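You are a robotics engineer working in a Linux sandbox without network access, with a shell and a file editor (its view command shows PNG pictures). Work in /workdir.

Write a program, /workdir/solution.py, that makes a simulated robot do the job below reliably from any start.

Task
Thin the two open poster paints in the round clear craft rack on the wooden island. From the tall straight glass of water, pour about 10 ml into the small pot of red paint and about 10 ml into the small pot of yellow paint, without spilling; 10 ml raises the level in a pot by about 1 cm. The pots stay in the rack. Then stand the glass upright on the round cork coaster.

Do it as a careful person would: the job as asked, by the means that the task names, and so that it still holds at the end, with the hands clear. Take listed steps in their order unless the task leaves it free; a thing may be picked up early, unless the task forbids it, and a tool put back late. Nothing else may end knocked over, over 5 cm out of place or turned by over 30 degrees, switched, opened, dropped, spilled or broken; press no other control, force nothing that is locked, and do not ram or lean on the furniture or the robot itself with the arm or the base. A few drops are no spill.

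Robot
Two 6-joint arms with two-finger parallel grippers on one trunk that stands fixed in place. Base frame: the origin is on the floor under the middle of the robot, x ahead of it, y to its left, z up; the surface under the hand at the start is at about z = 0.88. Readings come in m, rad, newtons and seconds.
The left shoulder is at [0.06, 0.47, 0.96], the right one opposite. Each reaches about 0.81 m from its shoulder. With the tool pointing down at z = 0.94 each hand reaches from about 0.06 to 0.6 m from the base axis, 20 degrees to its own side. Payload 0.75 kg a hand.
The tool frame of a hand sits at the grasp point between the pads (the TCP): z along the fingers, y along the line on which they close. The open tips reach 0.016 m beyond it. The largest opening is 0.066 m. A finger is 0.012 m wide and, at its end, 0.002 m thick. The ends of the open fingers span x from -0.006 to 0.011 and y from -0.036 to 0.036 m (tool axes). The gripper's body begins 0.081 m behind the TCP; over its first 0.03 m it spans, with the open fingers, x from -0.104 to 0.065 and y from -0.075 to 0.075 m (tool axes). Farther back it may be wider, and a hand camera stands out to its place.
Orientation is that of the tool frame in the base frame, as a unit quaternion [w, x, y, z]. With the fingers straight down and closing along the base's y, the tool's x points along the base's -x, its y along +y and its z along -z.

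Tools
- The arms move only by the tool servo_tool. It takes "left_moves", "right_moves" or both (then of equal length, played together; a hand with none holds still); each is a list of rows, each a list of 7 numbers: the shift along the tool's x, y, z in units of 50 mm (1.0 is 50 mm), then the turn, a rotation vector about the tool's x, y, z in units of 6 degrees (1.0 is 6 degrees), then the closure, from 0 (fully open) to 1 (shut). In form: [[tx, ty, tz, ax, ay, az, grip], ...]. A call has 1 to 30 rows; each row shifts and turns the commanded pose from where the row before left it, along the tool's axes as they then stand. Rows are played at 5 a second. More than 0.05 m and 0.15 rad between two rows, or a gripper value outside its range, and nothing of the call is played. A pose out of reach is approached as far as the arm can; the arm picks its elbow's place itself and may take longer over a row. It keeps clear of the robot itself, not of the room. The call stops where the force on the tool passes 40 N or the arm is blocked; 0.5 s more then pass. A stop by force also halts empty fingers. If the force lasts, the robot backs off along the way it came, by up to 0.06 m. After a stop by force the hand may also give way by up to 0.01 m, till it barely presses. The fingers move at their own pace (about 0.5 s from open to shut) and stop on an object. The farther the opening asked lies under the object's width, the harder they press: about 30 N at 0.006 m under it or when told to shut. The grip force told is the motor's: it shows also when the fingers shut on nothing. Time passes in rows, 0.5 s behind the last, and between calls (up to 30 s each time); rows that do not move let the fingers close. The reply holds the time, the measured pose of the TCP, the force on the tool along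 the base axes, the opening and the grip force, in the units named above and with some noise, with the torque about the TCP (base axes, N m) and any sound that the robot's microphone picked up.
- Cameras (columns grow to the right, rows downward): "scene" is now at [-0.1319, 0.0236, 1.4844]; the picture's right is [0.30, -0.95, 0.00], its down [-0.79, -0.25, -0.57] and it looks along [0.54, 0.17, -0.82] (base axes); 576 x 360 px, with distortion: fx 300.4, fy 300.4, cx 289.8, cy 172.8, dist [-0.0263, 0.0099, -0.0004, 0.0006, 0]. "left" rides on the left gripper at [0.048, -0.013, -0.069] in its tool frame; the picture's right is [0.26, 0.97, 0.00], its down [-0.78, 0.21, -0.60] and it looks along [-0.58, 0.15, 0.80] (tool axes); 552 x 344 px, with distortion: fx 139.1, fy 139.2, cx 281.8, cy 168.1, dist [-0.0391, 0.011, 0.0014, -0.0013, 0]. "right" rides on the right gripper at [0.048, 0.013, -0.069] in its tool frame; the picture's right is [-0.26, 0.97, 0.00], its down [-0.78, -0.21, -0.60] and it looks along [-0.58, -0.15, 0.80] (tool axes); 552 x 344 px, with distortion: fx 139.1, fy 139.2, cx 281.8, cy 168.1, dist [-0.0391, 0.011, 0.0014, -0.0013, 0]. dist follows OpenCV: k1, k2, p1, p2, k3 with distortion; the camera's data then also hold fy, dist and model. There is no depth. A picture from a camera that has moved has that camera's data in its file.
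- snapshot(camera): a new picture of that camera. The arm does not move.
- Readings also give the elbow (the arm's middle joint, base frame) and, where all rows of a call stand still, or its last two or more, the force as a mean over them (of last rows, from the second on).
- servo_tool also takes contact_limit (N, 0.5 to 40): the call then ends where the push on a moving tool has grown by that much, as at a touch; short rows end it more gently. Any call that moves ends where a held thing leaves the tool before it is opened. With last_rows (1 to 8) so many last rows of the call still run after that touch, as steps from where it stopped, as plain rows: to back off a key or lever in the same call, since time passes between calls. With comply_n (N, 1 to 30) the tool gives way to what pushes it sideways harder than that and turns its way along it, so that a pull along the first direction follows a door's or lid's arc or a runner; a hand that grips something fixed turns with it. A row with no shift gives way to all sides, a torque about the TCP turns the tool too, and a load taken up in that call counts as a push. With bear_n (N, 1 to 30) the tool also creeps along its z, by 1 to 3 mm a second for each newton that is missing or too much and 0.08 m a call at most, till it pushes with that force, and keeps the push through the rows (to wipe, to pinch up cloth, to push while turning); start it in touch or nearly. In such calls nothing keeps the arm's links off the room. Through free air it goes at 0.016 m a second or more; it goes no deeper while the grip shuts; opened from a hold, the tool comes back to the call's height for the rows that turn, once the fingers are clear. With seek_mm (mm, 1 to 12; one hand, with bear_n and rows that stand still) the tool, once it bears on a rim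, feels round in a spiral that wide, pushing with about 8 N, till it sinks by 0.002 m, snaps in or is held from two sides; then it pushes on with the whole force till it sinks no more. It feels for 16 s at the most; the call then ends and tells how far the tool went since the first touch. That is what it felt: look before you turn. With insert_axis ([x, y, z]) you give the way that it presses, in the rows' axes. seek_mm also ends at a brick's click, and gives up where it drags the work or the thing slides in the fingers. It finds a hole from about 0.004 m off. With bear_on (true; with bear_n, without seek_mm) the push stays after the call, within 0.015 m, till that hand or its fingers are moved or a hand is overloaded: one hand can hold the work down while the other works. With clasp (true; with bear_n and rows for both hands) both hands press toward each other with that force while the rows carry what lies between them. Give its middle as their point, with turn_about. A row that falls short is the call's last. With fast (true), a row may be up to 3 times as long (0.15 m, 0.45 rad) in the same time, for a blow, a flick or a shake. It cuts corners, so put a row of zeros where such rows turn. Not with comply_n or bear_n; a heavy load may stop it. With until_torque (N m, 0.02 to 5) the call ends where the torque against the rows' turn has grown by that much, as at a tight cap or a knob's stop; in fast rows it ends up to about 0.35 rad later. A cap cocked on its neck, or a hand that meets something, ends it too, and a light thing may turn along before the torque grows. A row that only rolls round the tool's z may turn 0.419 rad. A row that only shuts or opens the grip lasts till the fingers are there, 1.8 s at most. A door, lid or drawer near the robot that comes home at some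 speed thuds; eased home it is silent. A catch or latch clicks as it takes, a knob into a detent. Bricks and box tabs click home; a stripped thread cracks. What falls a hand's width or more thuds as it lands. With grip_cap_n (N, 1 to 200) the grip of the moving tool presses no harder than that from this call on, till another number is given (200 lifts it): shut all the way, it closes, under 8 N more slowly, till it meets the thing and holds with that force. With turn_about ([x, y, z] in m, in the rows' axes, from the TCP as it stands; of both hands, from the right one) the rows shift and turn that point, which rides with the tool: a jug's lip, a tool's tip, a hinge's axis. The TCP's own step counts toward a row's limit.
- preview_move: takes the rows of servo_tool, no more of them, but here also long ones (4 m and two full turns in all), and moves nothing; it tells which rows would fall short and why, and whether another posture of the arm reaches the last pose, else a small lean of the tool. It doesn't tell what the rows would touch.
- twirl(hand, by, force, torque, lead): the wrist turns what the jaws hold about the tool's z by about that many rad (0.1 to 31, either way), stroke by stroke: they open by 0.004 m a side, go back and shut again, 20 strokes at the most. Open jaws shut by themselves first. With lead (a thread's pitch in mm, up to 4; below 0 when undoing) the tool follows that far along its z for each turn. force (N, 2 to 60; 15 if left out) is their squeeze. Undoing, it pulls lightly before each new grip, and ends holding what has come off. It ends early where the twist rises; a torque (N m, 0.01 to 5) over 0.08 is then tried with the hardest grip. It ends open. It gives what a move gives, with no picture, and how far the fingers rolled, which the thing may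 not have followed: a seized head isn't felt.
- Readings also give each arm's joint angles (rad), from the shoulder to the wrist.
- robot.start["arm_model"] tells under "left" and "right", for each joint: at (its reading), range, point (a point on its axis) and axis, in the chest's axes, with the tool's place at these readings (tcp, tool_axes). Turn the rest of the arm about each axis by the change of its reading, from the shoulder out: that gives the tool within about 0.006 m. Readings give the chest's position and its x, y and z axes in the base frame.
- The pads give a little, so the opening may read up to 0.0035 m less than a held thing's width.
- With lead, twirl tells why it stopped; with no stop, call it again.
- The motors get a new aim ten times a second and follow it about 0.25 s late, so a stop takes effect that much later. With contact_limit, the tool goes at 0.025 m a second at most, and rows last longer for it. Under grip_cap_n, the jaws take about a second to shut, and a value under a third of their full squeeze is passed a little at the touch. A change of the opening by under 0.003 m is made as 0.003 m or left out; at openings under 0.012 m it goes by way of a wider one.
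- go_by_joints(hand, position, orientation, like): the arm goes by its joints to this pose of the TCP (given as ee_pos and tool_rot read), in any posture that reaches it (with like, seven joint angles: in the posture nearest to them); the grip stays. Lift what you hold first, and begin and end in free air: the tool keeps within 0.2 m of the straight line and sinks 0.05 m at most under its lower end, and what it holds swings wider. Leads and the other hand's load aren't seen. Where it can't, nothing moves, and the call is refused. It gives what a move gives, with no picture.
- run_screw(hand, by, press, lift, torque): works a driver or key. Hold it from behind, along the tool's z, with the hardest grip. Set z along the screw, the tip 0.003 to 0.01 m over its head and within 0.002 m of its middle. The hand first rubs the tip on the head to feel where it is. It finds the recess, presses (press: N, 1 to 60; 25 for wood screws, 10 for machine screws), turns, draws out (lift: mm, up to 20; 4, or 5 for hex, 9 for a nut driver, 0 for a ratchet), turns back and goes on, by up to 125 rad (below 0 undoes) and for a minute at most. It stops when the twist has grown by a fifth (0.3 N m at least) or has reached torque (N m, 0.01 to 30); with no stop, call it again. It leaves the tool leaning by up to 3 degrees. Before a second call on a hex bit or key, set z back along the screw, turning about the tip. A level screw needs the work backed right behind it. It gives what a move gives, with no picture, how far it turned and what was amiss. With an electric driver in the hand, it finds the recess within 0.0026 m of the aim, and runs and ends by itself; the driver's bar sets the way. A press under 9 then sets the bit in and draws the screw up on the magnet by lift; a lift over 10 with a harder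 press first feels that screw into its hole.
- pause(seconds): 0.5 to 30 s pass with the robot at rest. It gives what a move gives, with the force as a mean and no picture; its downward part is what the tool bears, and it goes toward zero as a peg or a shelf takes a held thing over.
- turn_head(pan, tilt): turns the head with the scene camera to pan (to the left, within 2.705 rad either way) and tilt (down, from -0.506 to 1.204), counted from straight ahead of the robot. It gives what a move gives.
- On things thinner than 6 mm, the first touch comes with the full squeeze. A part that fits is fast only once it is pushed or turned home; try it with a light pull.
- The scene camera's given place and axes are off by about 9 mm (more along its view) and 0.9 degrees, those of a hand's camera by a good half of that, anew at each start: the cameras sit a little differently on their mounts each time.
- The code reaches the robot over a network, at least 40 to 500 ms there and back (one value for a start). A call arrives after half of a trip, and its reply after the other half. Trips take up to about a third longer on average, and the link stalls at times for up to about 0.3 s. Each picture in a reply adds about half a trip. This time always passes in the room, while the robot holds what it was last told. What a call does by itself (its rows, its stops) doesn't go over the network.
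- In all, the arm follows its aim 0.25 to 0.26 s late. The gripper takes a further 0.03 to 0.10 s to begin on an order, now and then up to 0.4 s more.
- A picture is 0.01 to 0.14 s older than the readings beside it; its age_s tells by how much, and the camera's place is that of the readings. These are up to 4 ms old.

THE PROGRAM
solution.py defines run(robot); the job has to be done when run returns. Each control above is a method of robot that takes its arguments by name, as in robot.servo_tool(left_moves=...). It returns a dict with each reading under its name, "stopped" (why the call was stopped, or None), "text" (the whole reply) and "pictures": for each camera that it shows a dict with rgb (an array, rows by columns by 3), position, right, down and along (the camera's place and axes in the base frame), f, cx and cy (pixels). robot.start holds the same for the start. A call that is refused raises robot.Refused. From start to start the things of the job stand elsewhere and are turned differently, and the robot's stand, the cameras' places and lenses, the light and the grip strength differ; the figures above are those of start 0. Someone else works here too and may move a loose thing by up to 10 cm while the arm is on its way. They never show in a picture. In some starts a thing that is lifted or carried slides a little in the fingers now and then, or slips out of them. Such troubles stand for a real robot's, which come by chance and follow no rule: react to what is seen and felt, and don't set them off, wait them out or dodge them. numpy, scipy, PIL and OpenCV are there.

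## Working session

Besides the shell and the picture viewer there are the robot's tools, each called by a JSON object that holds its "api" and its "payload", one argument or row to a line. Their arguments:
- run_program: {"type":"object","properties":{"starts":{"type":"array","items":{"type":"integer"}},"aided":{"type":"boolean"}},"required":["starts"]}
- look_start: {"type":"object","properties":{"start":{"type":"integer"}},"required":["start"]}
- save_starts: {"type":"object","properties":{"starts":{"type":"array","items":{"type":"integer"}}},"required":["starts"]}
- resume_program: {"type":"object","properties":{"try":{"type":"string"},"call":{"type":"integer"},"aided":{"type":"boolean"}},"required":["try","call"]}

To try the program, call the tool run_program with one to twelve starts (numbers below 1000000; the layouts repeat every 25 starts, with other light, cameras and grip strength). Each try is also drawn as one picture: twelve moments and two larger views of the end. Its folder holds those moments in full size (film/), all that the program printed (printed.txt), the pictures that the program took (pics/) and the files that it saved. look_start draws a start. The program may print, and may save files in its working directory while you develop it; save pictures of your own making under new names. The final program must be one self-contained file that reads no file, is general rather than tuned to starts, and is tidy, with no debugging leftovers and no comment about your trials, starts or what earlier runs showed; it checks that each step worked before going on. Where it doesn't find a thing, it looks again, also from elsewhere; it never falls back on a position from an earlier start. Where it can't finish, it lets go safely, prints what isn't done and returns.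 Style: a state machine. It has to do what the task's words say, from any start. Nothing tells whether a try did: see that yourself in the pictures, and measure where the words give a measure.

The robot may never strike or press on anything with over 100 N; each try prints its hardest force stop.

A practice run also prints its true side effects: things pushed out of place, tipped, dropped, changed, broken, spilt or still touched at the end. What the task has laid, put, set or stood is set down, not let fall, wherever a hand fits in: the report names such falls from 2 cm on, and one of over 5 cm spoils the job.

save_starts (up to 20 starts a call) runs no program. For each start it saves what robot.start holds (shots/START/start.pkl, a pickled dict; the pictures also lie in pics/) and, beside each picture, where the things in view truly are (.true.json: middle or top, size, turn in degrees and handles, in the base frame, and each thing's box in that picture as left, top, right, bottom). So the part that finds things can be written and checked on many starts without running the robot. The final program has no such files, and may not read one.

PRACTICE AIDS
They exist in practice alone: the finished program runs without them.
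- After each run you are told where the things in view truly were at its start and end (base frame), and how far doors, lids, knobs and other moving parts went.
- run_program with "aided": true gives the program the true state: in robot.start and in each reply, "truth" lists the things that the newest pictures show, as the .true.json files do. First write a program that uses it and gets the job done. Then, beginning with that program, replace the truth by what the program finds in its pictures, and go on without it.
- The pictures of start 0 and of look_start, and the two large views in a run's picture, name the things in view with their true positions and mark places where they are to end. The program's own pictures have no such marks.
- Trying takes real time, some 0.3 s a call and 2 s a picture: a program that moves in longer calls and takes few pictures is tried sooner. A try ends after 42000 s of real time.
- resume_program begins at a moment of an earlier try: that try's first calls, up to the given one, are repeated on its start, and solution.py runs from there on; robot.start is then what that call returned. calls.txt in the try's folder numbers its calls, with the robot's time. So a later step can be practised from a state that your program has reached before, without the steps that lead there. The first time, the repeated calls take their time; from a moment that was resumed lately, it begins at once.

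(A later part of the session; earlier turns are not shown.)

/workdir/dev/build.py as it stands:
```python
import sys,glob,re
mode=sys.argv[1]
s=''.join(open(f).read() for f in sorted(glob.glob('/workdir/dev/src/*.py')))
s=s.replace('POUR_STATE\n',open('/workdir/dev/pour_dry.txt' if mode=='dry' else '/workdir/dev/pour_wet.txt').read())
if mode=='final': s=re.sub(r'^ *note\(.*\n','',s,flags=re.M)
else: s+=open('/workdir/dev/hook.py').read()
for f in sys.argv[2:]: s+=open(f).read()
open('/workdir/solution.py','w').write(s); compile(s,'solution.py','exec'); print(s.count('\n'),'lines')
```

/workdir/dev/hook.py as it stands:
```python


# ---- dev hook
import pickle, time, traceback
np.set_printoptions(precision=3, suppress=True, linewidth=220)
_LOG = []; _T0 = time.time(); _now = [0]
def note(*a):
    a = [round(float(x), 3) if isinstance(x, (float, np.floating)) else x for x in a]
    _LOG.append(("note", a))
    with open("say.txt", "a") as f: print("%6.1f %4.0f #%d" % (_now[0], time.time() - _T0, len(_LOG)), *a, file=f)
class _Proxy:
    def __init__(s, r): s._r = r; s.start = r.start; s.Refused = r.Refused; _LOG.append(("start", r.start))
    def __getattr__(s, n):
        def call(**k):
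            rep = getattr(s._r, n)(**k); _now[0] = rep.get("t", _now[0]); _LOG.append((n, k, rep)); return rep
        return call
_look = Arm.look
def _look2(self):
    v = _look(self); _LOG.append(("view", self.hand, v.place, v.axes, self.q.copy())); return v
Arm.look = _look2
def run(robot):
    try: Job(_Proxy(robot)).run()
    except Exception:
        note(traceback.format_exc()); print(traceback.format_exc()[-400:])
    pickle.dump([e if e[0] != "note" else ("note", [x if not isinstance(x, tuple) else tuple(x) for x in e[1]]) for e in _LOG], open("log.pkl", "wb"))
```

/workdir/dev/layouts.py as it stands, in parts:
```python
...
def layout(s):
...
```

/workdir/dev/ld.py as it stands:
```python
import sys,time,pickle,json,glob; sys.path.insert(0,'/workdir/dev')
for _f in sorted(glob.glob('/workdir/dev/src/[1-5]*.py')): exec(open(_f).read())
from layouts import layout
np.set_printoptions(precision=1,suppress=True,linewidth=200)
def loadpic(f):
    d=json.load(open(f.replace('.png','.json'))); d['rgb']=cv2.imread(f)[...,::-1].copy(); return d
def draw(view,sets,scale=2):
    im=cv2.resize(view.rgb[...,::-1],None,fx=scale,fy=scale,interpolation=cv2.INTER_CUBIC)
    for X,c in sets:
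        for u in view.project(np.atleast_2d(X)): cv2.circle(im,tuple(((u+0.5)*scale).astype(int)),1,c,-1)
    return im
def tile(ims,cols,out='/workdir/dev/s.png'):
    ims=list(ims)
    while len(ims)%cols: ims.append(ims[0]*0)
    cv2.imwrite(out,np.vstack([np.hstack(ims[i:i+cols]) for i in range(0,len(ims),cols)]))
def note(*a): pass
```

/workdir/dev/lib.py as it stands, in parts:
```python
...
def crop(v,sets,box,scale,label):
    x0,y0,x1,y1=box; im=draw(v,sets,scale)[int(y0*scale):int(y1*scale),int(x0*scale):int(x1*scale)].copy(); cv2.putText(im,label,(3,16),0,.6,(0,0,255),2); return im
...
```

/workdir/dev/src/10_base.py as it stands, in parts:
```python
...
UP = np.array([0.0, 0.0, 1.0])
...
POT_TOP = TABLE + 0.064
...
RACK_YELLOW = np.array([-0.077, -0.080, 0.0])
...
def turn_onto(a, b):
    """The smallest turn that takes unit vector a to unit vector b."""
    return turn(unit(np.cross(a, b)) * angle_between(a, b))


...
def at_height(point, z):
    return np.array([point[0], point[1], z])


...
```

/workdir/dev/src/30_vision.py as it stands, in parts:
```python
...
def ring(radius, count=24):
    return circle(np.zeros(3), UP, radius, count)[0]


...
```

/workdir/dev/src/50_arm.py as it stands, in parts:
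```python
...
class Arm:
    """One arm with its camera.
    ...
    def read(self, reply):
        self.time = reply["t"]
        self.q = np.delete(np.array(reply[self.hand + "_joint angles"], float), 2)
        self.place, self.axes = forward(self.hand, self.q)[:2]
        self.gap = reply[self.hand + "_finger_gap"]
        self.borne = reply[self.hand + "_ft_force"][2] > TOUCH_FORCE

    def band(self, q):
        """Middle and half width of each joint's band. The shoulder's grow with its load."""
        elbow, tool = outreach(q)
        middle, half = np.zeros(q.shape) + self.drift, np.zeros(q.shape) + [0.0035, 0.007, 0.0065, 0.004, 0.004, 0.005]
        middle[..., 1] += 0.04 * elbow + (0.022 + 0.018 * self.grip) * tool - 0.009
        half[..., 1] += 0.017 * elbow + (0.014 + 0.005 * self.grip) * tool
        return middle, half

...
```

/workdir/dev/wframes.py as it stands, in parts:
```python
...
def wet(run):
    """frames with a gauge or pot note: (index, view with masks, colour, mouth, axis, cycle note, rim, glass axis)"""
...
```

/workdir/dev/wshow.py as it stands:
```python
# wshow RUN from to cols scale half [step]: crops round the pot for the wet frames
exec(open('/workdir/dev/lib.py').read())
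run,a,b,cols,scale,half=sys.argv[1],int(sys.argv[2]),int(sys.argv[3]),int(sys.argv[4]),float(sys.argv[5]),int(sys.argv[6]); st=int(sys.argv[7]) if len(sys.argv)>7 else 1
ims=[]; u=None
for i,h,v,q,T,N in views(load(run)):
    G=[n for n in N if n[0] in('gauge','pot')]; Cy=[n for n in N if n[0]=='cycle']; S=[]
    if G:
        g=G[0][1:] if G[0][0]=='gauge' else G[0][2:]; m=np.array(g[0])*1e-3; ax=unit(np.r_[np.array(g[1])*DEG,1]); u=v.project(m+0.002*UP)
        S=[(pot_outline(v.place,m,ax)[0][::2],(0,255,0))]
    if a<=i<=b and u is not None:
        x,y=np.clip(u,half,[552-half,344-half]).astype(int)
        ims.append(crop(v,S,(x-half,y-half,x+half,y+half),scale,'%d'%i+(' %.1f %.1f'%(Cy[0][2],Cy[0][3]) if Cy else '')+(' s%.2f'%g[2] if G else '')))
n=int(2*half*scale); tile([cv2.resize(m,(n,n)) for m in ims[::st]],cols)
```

{"api": "resume_program", "payload": {
  "try": "019_start24",
  "call": 39,
  "aided": true
}}

```text
start 24: the program ran to its end; ended at 104 s after 25 calls; force stops 0; side effects: highball tipped; highball is still touched; picture: runs/021_start24/film.png
truly, at the start (base frame, m): tall glass middle [0.441, -0.027, 0.955], turned 92.0 degrees; poster paint pot middle [0.486, 0.269, 0.92], turned -82.0 degrees; poster paint pot middle [0.474, 0.12, 0.92], turned -90.0 degrees; coaster middle [0.469, -0.15, 0.883], turned 43.0 degrees; paint pot lid middle [0.45, 0.163, 0.951], turned -90.0 degrees; paint pot lid middle [0.443, 0.21, 0.951], turned -90.0 degrees; poster paint pot middle [0.45, 0.163, 0.92], turned -90.0 degrees; poster paint pot middle [0.443, 0.21, 0.92], turned -90.0 degrees; paint pot lid middle [0.491, 0.18, 0.951], turned -90.0 degrees; wooden craft stick middle [0.524, 0.127, 0.983], turned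 -90.0 degrees; wooden craft stick middle [0.535, 0.126, 0.983], turned -90.0 degrees; glue cap middle [0.551, 0.22, 1.029], turned -90.0 degrees; poster paint pot middle [0.491, 0.18, 0.92], turned -90.0 degrees; wooden craft stick middle [0.546, 0.125, 0.984], turned -90.0 degrees; art brush middle [0.546, 0.083, 0.967], turned -90.0 degrees; wooden craft stick middle [0.557, 0.125, 0.984], turned -90.0 degrees
truly, at the end (base frame, m): tall glass middle [0.404, 0.246, 0.988], turned 88.0 degrees; poster paint pot middle [0.486, 0.269, 0.92], turned -82.0 degrees; poster paint pot middle [0.474, 0.12, 0.92], turned -90.0 degrees; coaster middle [0.469, -0.15, 0.883], turned 43.0 degrees; paint pot lid middle [0.443, 0.21, 0.951], turned -90.0 degrees; poster paint pot middle [0.443, 0.21, 0.92], turned -90.0 degrees; paint pot lid middle [0.491, 0.18, 0.951], turned -90.0 degrees; paint pot lid middle [0.45, 0.163, 0.951], turned -90.0 degrees; glue cap middle [0.545, 0.288, 1.029], turned -90.0 degrees; glue cap middle [0.551, 0.22, 1.029], turned -90.0 degrees; poster paint pot middle [0.491, 0.18, 0.92], turned -90.0 degrees; poster paint pot middle [0.45, 0.163, 0.92], turned -90.0 degrees; tacky glue bottle middle [0.551, 0.22, 0.956], turned -90.0 degrees; craft glue bottle middle [0.545, 0.288, 0.954], turned -90.0 degrees; wooden craft stick middle [0.524, 0.127, 0.982], turned -90.0 degrees; craft turntable middle [0.565, 0.194, 0.928], turned to -0.0 degrees (shut 0.0, open 360.0)
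truly, parts that move: craft turntable turns from 0 (shut) to 360 (open) degrees: -0 at the start, -0 to -0 on the way, -0 at the end
```

```bash
cd /workdir; grep -E " (cycle|peak) " runs/021_start24/say.txt | cut -c1-130; python dev/wshow.py 021_start24 0 200 4 2.2 90
```

```text
  82.6    5 #11 cycle 82.6 62.146 10.288 [-4.364  1.333  0.866] False
  84.1   22 #17 cycle 84.1 67.702 10.383 [-4.303  1.403  2.009] False
  86.4  100 #20 peak 75.5 8.574
  86.4  107 #24 cycle 86.4 68.238 8.503 [-3.82   1.275  3.606] False
  88.1  165 #30 cycle 88.1 67.905 8.746 [-3.744  1.322  3.754] False
  90.5  246 #33 peak 76.5 9.717
  90.5  251 #37 cycle 90.5 67.972 7.543 [-3.625  0.982  4.36 ] False
  92.1  308 #43 cycle 92.1 67.864 7.117 [-3.537  1.107  4.979] False
  94.4  382 #46 peak 77.2 10.517
  94.4  387 #50 cycle 94.4 67.914 5.123 [-3.213  0.783  4.776] False
  96.1  439 #56 cycle 96.1 67.914 5.395 [-3.322  1.042  5.637] False
  98.4  509 #59 peak 77.9 11.317
  98.4  515 #63 cycle 98.4 67.579 -1.0 [-2.893  0.781  6.514] False
 100.1  563 #69 cycle 100.1 67.579 -1.0 [-3.075  0.947  6.929] False
 102.5  631 #72 peak 78.6 12.118
 102.5  636 #76 cycle 102.5 67.908 -1.0 [-3.747  1.53   8.371] False
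 104.2  687 #82 cycle 104.2 67.803 -1.0 [-3.856  0.579  7.528] False
```

View /workdir/dev/s.png

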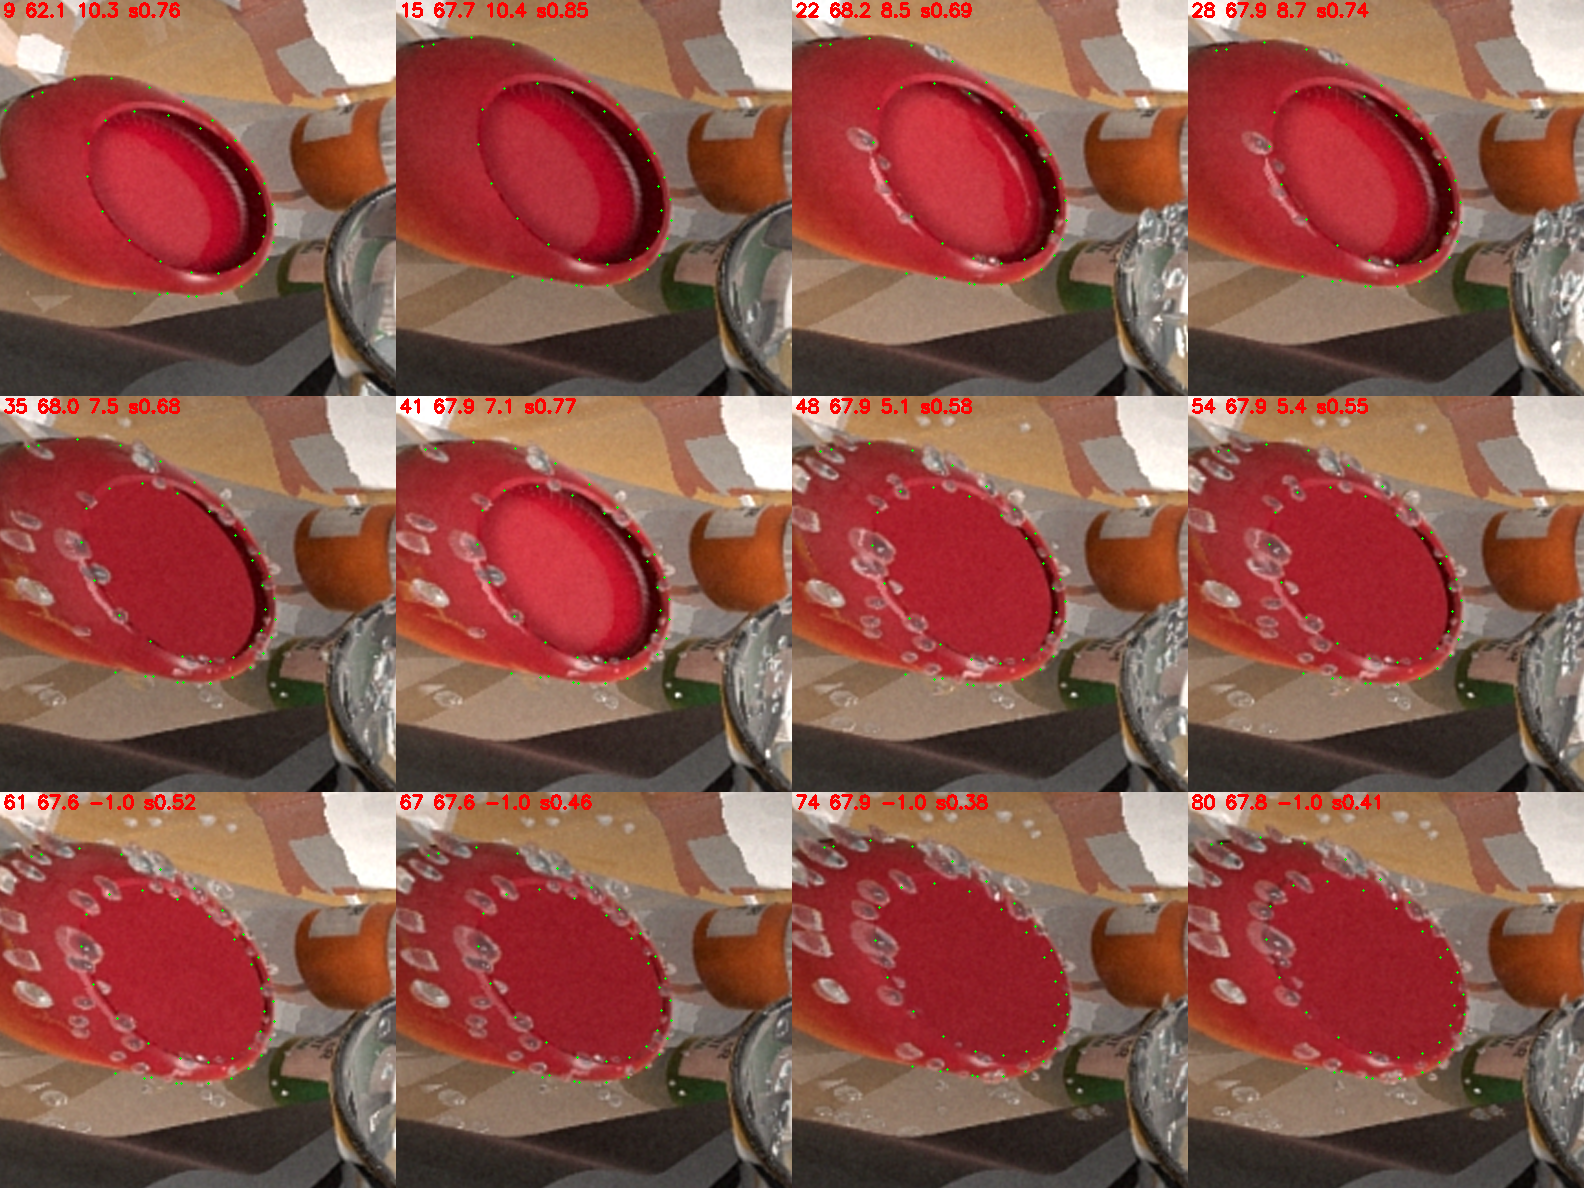

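```bash
cd /workdir; grep -E " play " runs/021_start24/say.txt | cut -c1-150; python - <<'E'
exec(open('/workdir/dev/lib.py').read())
a=Arm.__new__(Arm); a.drift=np.zeros(6); a.grip=1
print([x*1e3 for x in a.band(np.array([0.122,0.237,1.943,-1.843,-1.194,-0.8]))])
E
ls runs/021_start24/film; python -c "
import cv2; im=cv2.imread('/workdir/runs/021_start24/film.png'); print(im.shape)"
```

```text
  81.4    2 #5 play left 3 [ 0.122  0.236  1.958 -1.836 -1.203 -0.969] [ -3.545  38.371  -1.361  -0.481  -6.851 -18.153] 0.058 None
  82.6    4 #7 play left 3 [ 0.122  0.225  1.955 -1.845 -1.201 -0.944] [ -3.59   36.765  13.778   2.037  -7.702 -26.305] 0.058 None
  84.1   18 #13 play left 3 [ 0.122  0.223  1.953 -1.845 -1.201 -0.834] [ -3.59   34.765  11.778   2.037  -7.702 -27.878] 0.058 None
  86.4  100 #19 play left 7 [ 0.122  0.223  1.95  -1.847 -1.201 -0.82 ] [ -3.59   34.765   8.778   0.037  -7.702 -13.878] 0.058 None
  88.1  160 #26 play left 4 [ 0.122  0.222  1.95  -1.845 -1.201 -0.826] [ -3.59   33.765   8.778   2.037  -7.702 -19.878] 0.058 None
  90.5  246 #32 play left 7 [ 0.122  0.222  1.948 -1.847 -1.201 -0.822] [ -3.59   33.765   6.778   0.037  -7.702 -15.878] 0.058 None
  92.1  303 #39 play left 4 [ 0.122  0.22   1.948 -1.847 -1.201 -0.822] [ -3.59   31.765   6.778   0.037  -7.702 -15.878] 0.058 None
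  94.4  382 #45 play left 7 [ 0.122  0.22   1.946 -1.847 -1.201 -0.819] [ -3.59   31.765   4.778   0.037  -7.702 -12.878] 0.058 None
  96.1  434 #52 play left 4 [ 0.122  0.22   1.946 -1.847 -1.201 -0.819] [ -3.59   31.765   4.778   0.037  -7.702 -12.878] 0.058 None
  98.4  509 #58 play left 7 [ 0.122  0.218  1.946 -1.845 -1.201 -0.824] [ -3.59   29.765   4.778   2.037  -7.702 -17.878] 0.058 None
 100.1  559 #65 play left 4 [ 0.122  0.218  1.946 -1.845 -1.201 -0.824] [ -3.59   29.765   4.778   2.037  -7.702 -17.878] 0.058 None
 102.5  631 #71 play left 7 [ 0.122  0.216  1.946 -1.847 -1.201 -0.815] [-3.59  27.765  4.778  0.037 -7.702 -8.878] 0.058 None
 104.2  681 #78 play left 4 [ 0.122  0.216  1.946 -1.847 -1.201 -0.817] [ -3.59   27.765   4.778   0.037  -7.702 -10.878] 0.058 None
[array([ 0. , 12.4,  0. ,  0. ,  0. ,  0. ]), array([ 3.5, 16.9,  6.5,  4. ,  4. ,  5. ])]
00_80s.png
01_80s.png
02_86s.png
03_86s.png
04_92s.png
05_92s.png
06_98s.png
07_98s.png
08_104s.png
09_104s.png
10_104s.png
11_104s.png
(1000, 1280, 3)
```

View /workdir/runs/021_start24/film.png

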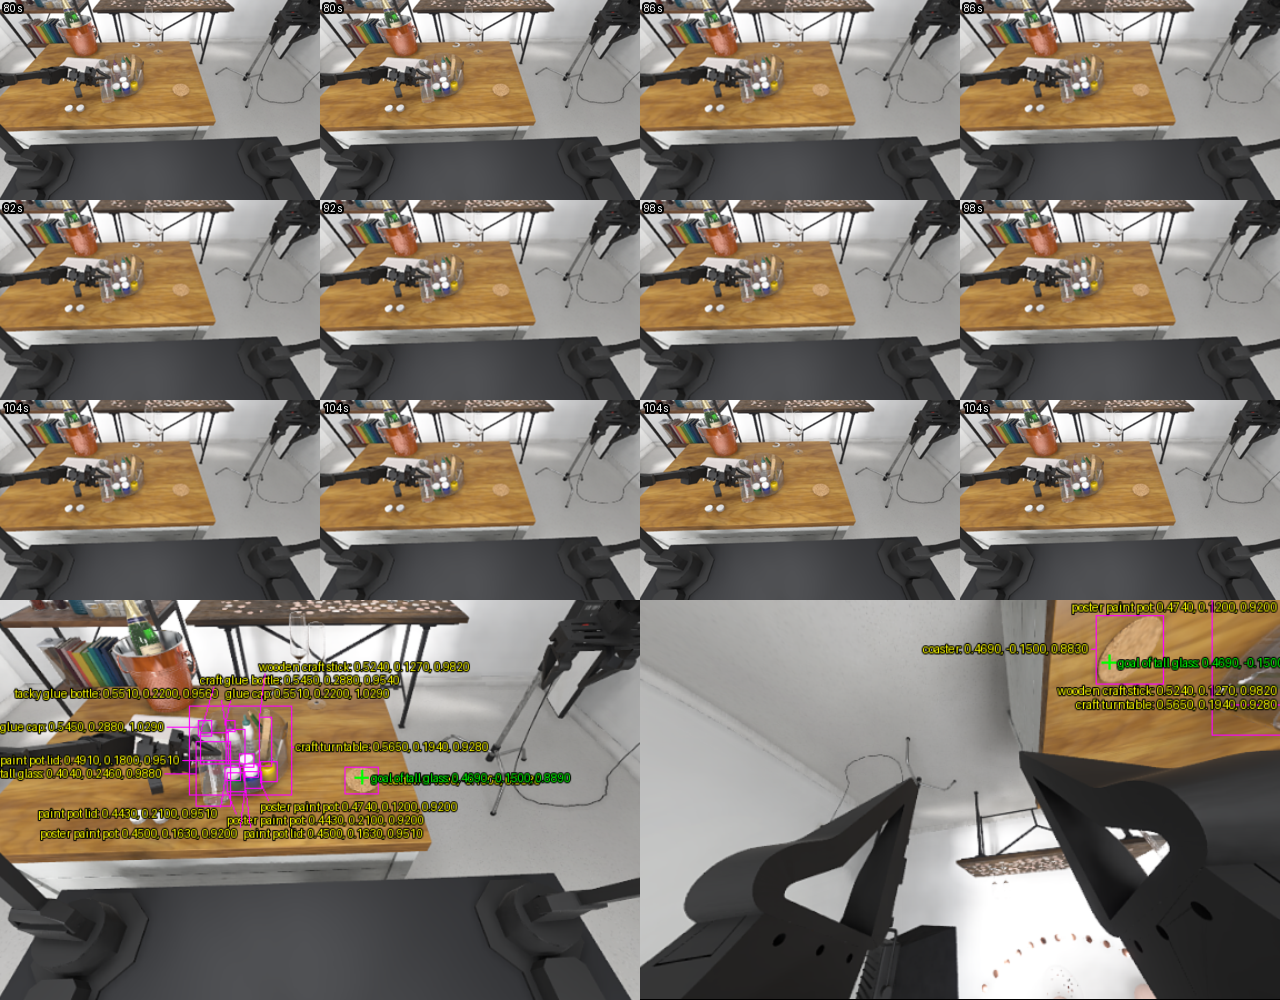

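```bash
cd /workdir; cat > dev/rackov3.py <<'E'
exec(open('/workdir/dev/wframes.py').read().split("if __name__")[0])
ims=[]
for run,s,picks in (('018_start17',17,(0,-4)),('018_start3',3,(0,-4)),('018_start4',4,(0,-4))):
    F=wet(run); L=layout(s); pivot=at_height(L['yellow'],POT_TOP)-RACK_YELLOW
    for c in ('red','yellow'):
        f=[f for f in F if f['colour']==c][0 if c=='red' else -4]; v=f['v']
        R=turn_onto(UP,f['ax']); o=pivot-at_height(L[c],POT_TOP)
        S=[(f['m']+(o+ring(0.138,200)+dz*UP)@R.T,col) for dz,col in ((-0.004,(0,255,0)),(-0.064,(255,0,0)))]
        S=[(p[(p-v.place)@v.axes[2]>0.02],c_) for p,c_ in S]
        ims.append(crop(v,S,(0,0,552,260),1.45,run+c))
tile(ims,2)
E
python dev/rackov3.py
```

```text
(no output)
```

View /workdir/dev/s.png

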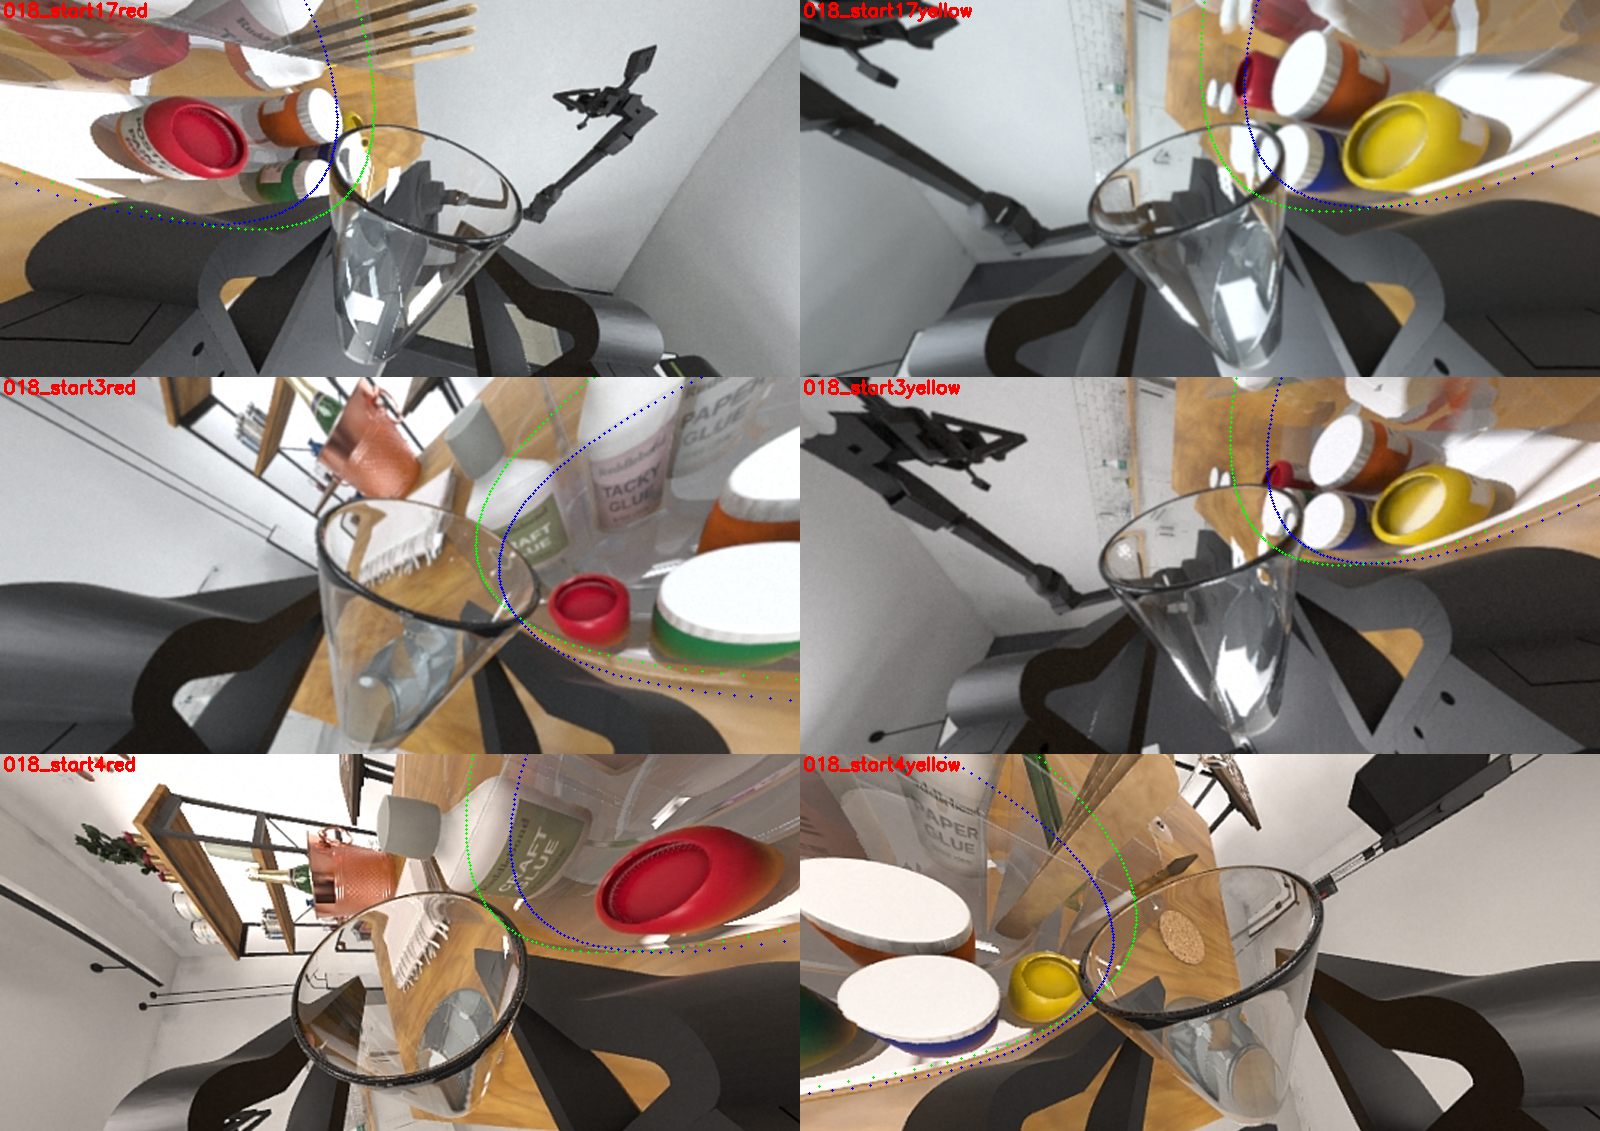

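```bash
cd /workdir; wc -l dev/src/*.py dev/*.txt dev/hook.py dev/build.py; cat dev/src/10_base.py dev/src/20_kin.py
```

```text
  104 dev/src/10_base.py
   70 dev/src/20_kin.py
  192 dev/src/30_vision.py
  247 dev/src/32_close.py
  253 dev/src/40_plan.py
   54 dev/src/45_dose.py
  133 dev/src/50_arm.py
  455 dev/src/60_job.py
    6 dev/pour_dry.txt
   59 dev/pour_wet.txt
   25 dev/hook.py
    8 dev/build.py
 1606 total
"""Thins the red and the yellow poster paint from the glass of water, then stands the glass on its coaster.

The glass is held just under its rim with the hand's camera above it. That camera then sees
the rim, the pot's mouth and the level in the pot in one picture, and the pour is steered by it.
Lengths are in metres and angles in radians unless a name or a comment says otherwise.
"""
from collections import namedtuple

import cv2
import numpy as np
from scipy.ndimage import map_coordinates
from scipy.optimize import least_squares
from scipy.spatial.transform import Rotation

DEG = np.pi / 180
UP = np.array([0.0, 0.0, 1.0])

# Sizes of the things of the job.
TABLE = 0.88
GLASS_RADIUS, GLASS_HEIGHT, RIM_RADIUS = 0.031, 0.15, 0.030
WATER_RADIUS, WATER_FOOT = 0.027, 0.145
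COASTER_RADIUS, COASTER_TOP = 0.05, TABLE + 0.006
POT_RADIUS, POT_SHOULDER, POT_NECK, POT_MOUTH, POT_BORE = 0.0205, 0.0043, 0.0138, 0.0153, 0.018
POT_TOP = TABLE + 0.064
LID_TOP, LOOSE_LID_TOP, TALL_THINGS_TOP = TABLE + 0.077, TABLE + 0.014, TABLE + 0.32
TRUNK_FRONT, TRUNK_TOP = 0.15, TABLE + 0.015

# The rack, in its own axes with the origin on its pivot: a low front with the pots, a tall back.
RACK_RADIUS, RACK_FRONT_TOP, RACK_DIVIDER = 0.138, TABLE + 0.06, -0.038
RACK_WALL_TOP, RACK_CONTENTS_TOP = TABLE + 0.125, TABLE + 0.2
RACK_YELLOW = np.array([-0.077, -0.080, 0.0])
RACK_LIDS = np.array([[-0.101, -0.037, 0.0], [-0.108, 0.010, 0.0], [-0.060, -0.020, 0.0]])


class Trouble(Exception):
    """A step did not work."""


# ---------------------------------------------------------------- geometry

def norm(v):
    return np.linalg.norm(v, axis=-1)


def unit(v):
    v = np.asarray(v, float)
    return v / np.maximum(norm(v), 1e-12)[..., None]


def across(v, axis):
    """The part of v at right angles to a unit axis."""
    return v - (v * axis).sum(-1, keepdims=True) * axis


def angle_between(a, b):
    return np.arccos(np.clip((a * b).sum(-1), -1, 1))


def turn(vector):
    return Rotation.from_rotvec(vector).as_matrix()


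def turn_vector(matrix):
    return Rotation.from_matrix(matrix).as_rotvec()


def turn_onto(a, b):
    """The smallest turn that takes unit vector a to unit vector b."""
    return turn(unit(np.cross(a, b)) * angle_between(a, b))


def about(axis, angle):
    """Turns about a coordinate axis (0, 1 or 2), for any array of angles."""
    angle = np.asarray(angle, float)
    i, j = (axis + 1) % 3, (axis + 2) % 3
    m = np.zeros(angle.shape + (3, 3))
    m[..., axis, axis] = 1
    m[..., i, i] = m[..., j, j] = np.cos(angle)
    m[..., j, i] = np.sin(angle)
    m[..., i, j] = -np.sin(angle)
    return m


def heading(angle):
    return about(2, angle)[..., 0]


def at_height(point, z):
    return np.array([point[0], point[1], z])


def grid(*axes):
    """All combinations of the values on the axes, one a row."""
    return np.stack(np.meshgrid(*axes, indexing="ij"), -1).reshape(-1, len(axes))


def circle(centre, axis, radius, count):
    """Points on a circle, and the tangents there."""
    e1 = unit(np.cross(axis, [0.1, 1.0, 0.2]))
    e2 = np.cross(axis, e1)
    t = np.linspace(0, 2 * np.pi, count, endpoint=False)[:, None]
    return centre + radius * (np.cos(t) * e1 + np.sin(t) * e2), np.cos(t) * e2 - np.sin(t) * e1


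# ---------------------------------------------------------------- kinematics

SIDE = {"right": 1.0, "left": -1.0}
JOINT_LOW = np.array([-3.05, -1.81, 0.035, -3.05, -1.83, -3.05])
JOINT_HIGH = np.array([3.05, 1.22, 3.10, 3.05, 2.19, 3.05])
UPPER_ARM, ELBOW_BEND, FOREARM, HAND = 0.3058, 0.1958, 0.3, 0.1997
SPARE_REACH = 0.038  # A straighter elbow makes the joints' friction read as a large force.
MOST_OUTREACH = 0.685
PARKED = np.array([0.0, -0.2, 1.15, 0.0, 1.9, 0.0])


def shoulder(hand):
    return np.array([0.06, -0.47 * SIDE[hand], 0.96])


def forward(hand, q):
    """Place and axes of the tool, and places of the wrist and the elbow, for joint angles q."""
    side = SIDE[hand]
    q1, q2, q3, q4, q5, q6 = np.moveaxis(np.asarray(q, float), -1, 0)
    base = about(2, side * q1)
    elbow = shoulder(hand) + UPPER_ARM * (base @ about(1, q2 + ELBOW_BEND))[..., 2]
    forearm = base @ about(1, q2 + q3)
    wrist = elbow + FOREARM * forearm[..., 2]
    axes = forearm @ about(2, side * q4) @ about(1, q5) @ about(2, side * q6)
    return wrist + HAND * axes[..., 2], axes, wrist, elbow


def inverse(hand, place, axes, flip):
    """Joint angles for a tool pose with the wrist bent to the side `flip`, and the reach left over."""
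    side = SIDE[hand]
    v = place - HAND * axes[..., 2] - shoulder(hand)
    reach = norm(v)
    bend = np.arccos(np.clip((reach ** 2 - UPPER_ARM ** 2 - FOREARM ** 2) / (2 * UPPER_ARM * FOREARM), -1, 1))
    swing = np.arctan2(v[..., 1], v[..., 0])
    lead = np.arctan2(FOREARM * np.sin(bend), UPPER_ARM + FOREARM * np.cos(bend))
    q2 = np.arctan2(norm(v[..., :2]), v[..., 2]) - lead - ELBOW_BEND
    q3 = bend + ELBOW_BEND
    m = np.swapaxes(about(2, swing) @ about(1, q2 + q3), -1, -2) @ axes
    q4 = np.arctan2(flip * m[..., 1, 2], flip * m[..., 0, 2])
    q5 = flip * np.arccos(np.clip(m[..., 2, 2], -1, 1))
    q6 = np.arctan2(flip * m[..., 2, 1], -flip * m[..., 2, 0])
    return np.stack([side * swing, q2, q3, side * q4, q5, side * q6], -1), UPPER_ARM + FOREARM - reach


def outreach(q):
    """How far out from the shoulder the elbow and the tool are, which is what loads the shoulder."""
    q2, q3, q4, q5 = np.moveaxis(q, -1, 0)[1:5]
    elbow = UPPER_ARM * np.sin(q2 + ELBOW_BEND)
    hand = np.sin(q2 + q3) * np.cos(q5) + np.cos(q2 + q3) * np.sin(q5) * np.cos(q4)
    return elbow, elbow + FOREARM * np.sin(q2 + q3) + HAND * hand


def handy(q, spare):
    """Whether a posture leaves room for corrections: off the joint stops, the wrist bent, the elbow not straight."""
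    inside = ((q > JOINT_LOW + 0.15) & (q < JOINT_HIGH - 0.15)).all(-1)
    return inside & (np.abs(q[..., 4]) > 0.28) & (spare > SPARE_REACH) & (outreach(q)[1] < MOST_OUTREACH)


def drawn_in(hand, place, axes):
    """A tool place, moved level towards the shoulder as far as it takes to keep the elbow bent."""
    v = place - HAND * axes[..., 2] - shoulder(hand)
    allowed = np.sqrt(np.maximum((UPPER_ARM + FOREARM - SPARE_REACH - 0.001) ** 2 - v[..., 2] ** 2, 0))
    return place - unit(across(v, UP)) * np.maximum(norm(v[..., :2]) - allowed, 0)[..., None]


def side_grip_axes(azimuth, pitch):
    """Tool axes with the fingers towards an azimuth, pitched down, and the camera above them."""
    return about(2, azimuth) @ about(1, np.pi / 2 + pitch) @ about(2, np.pi)
```

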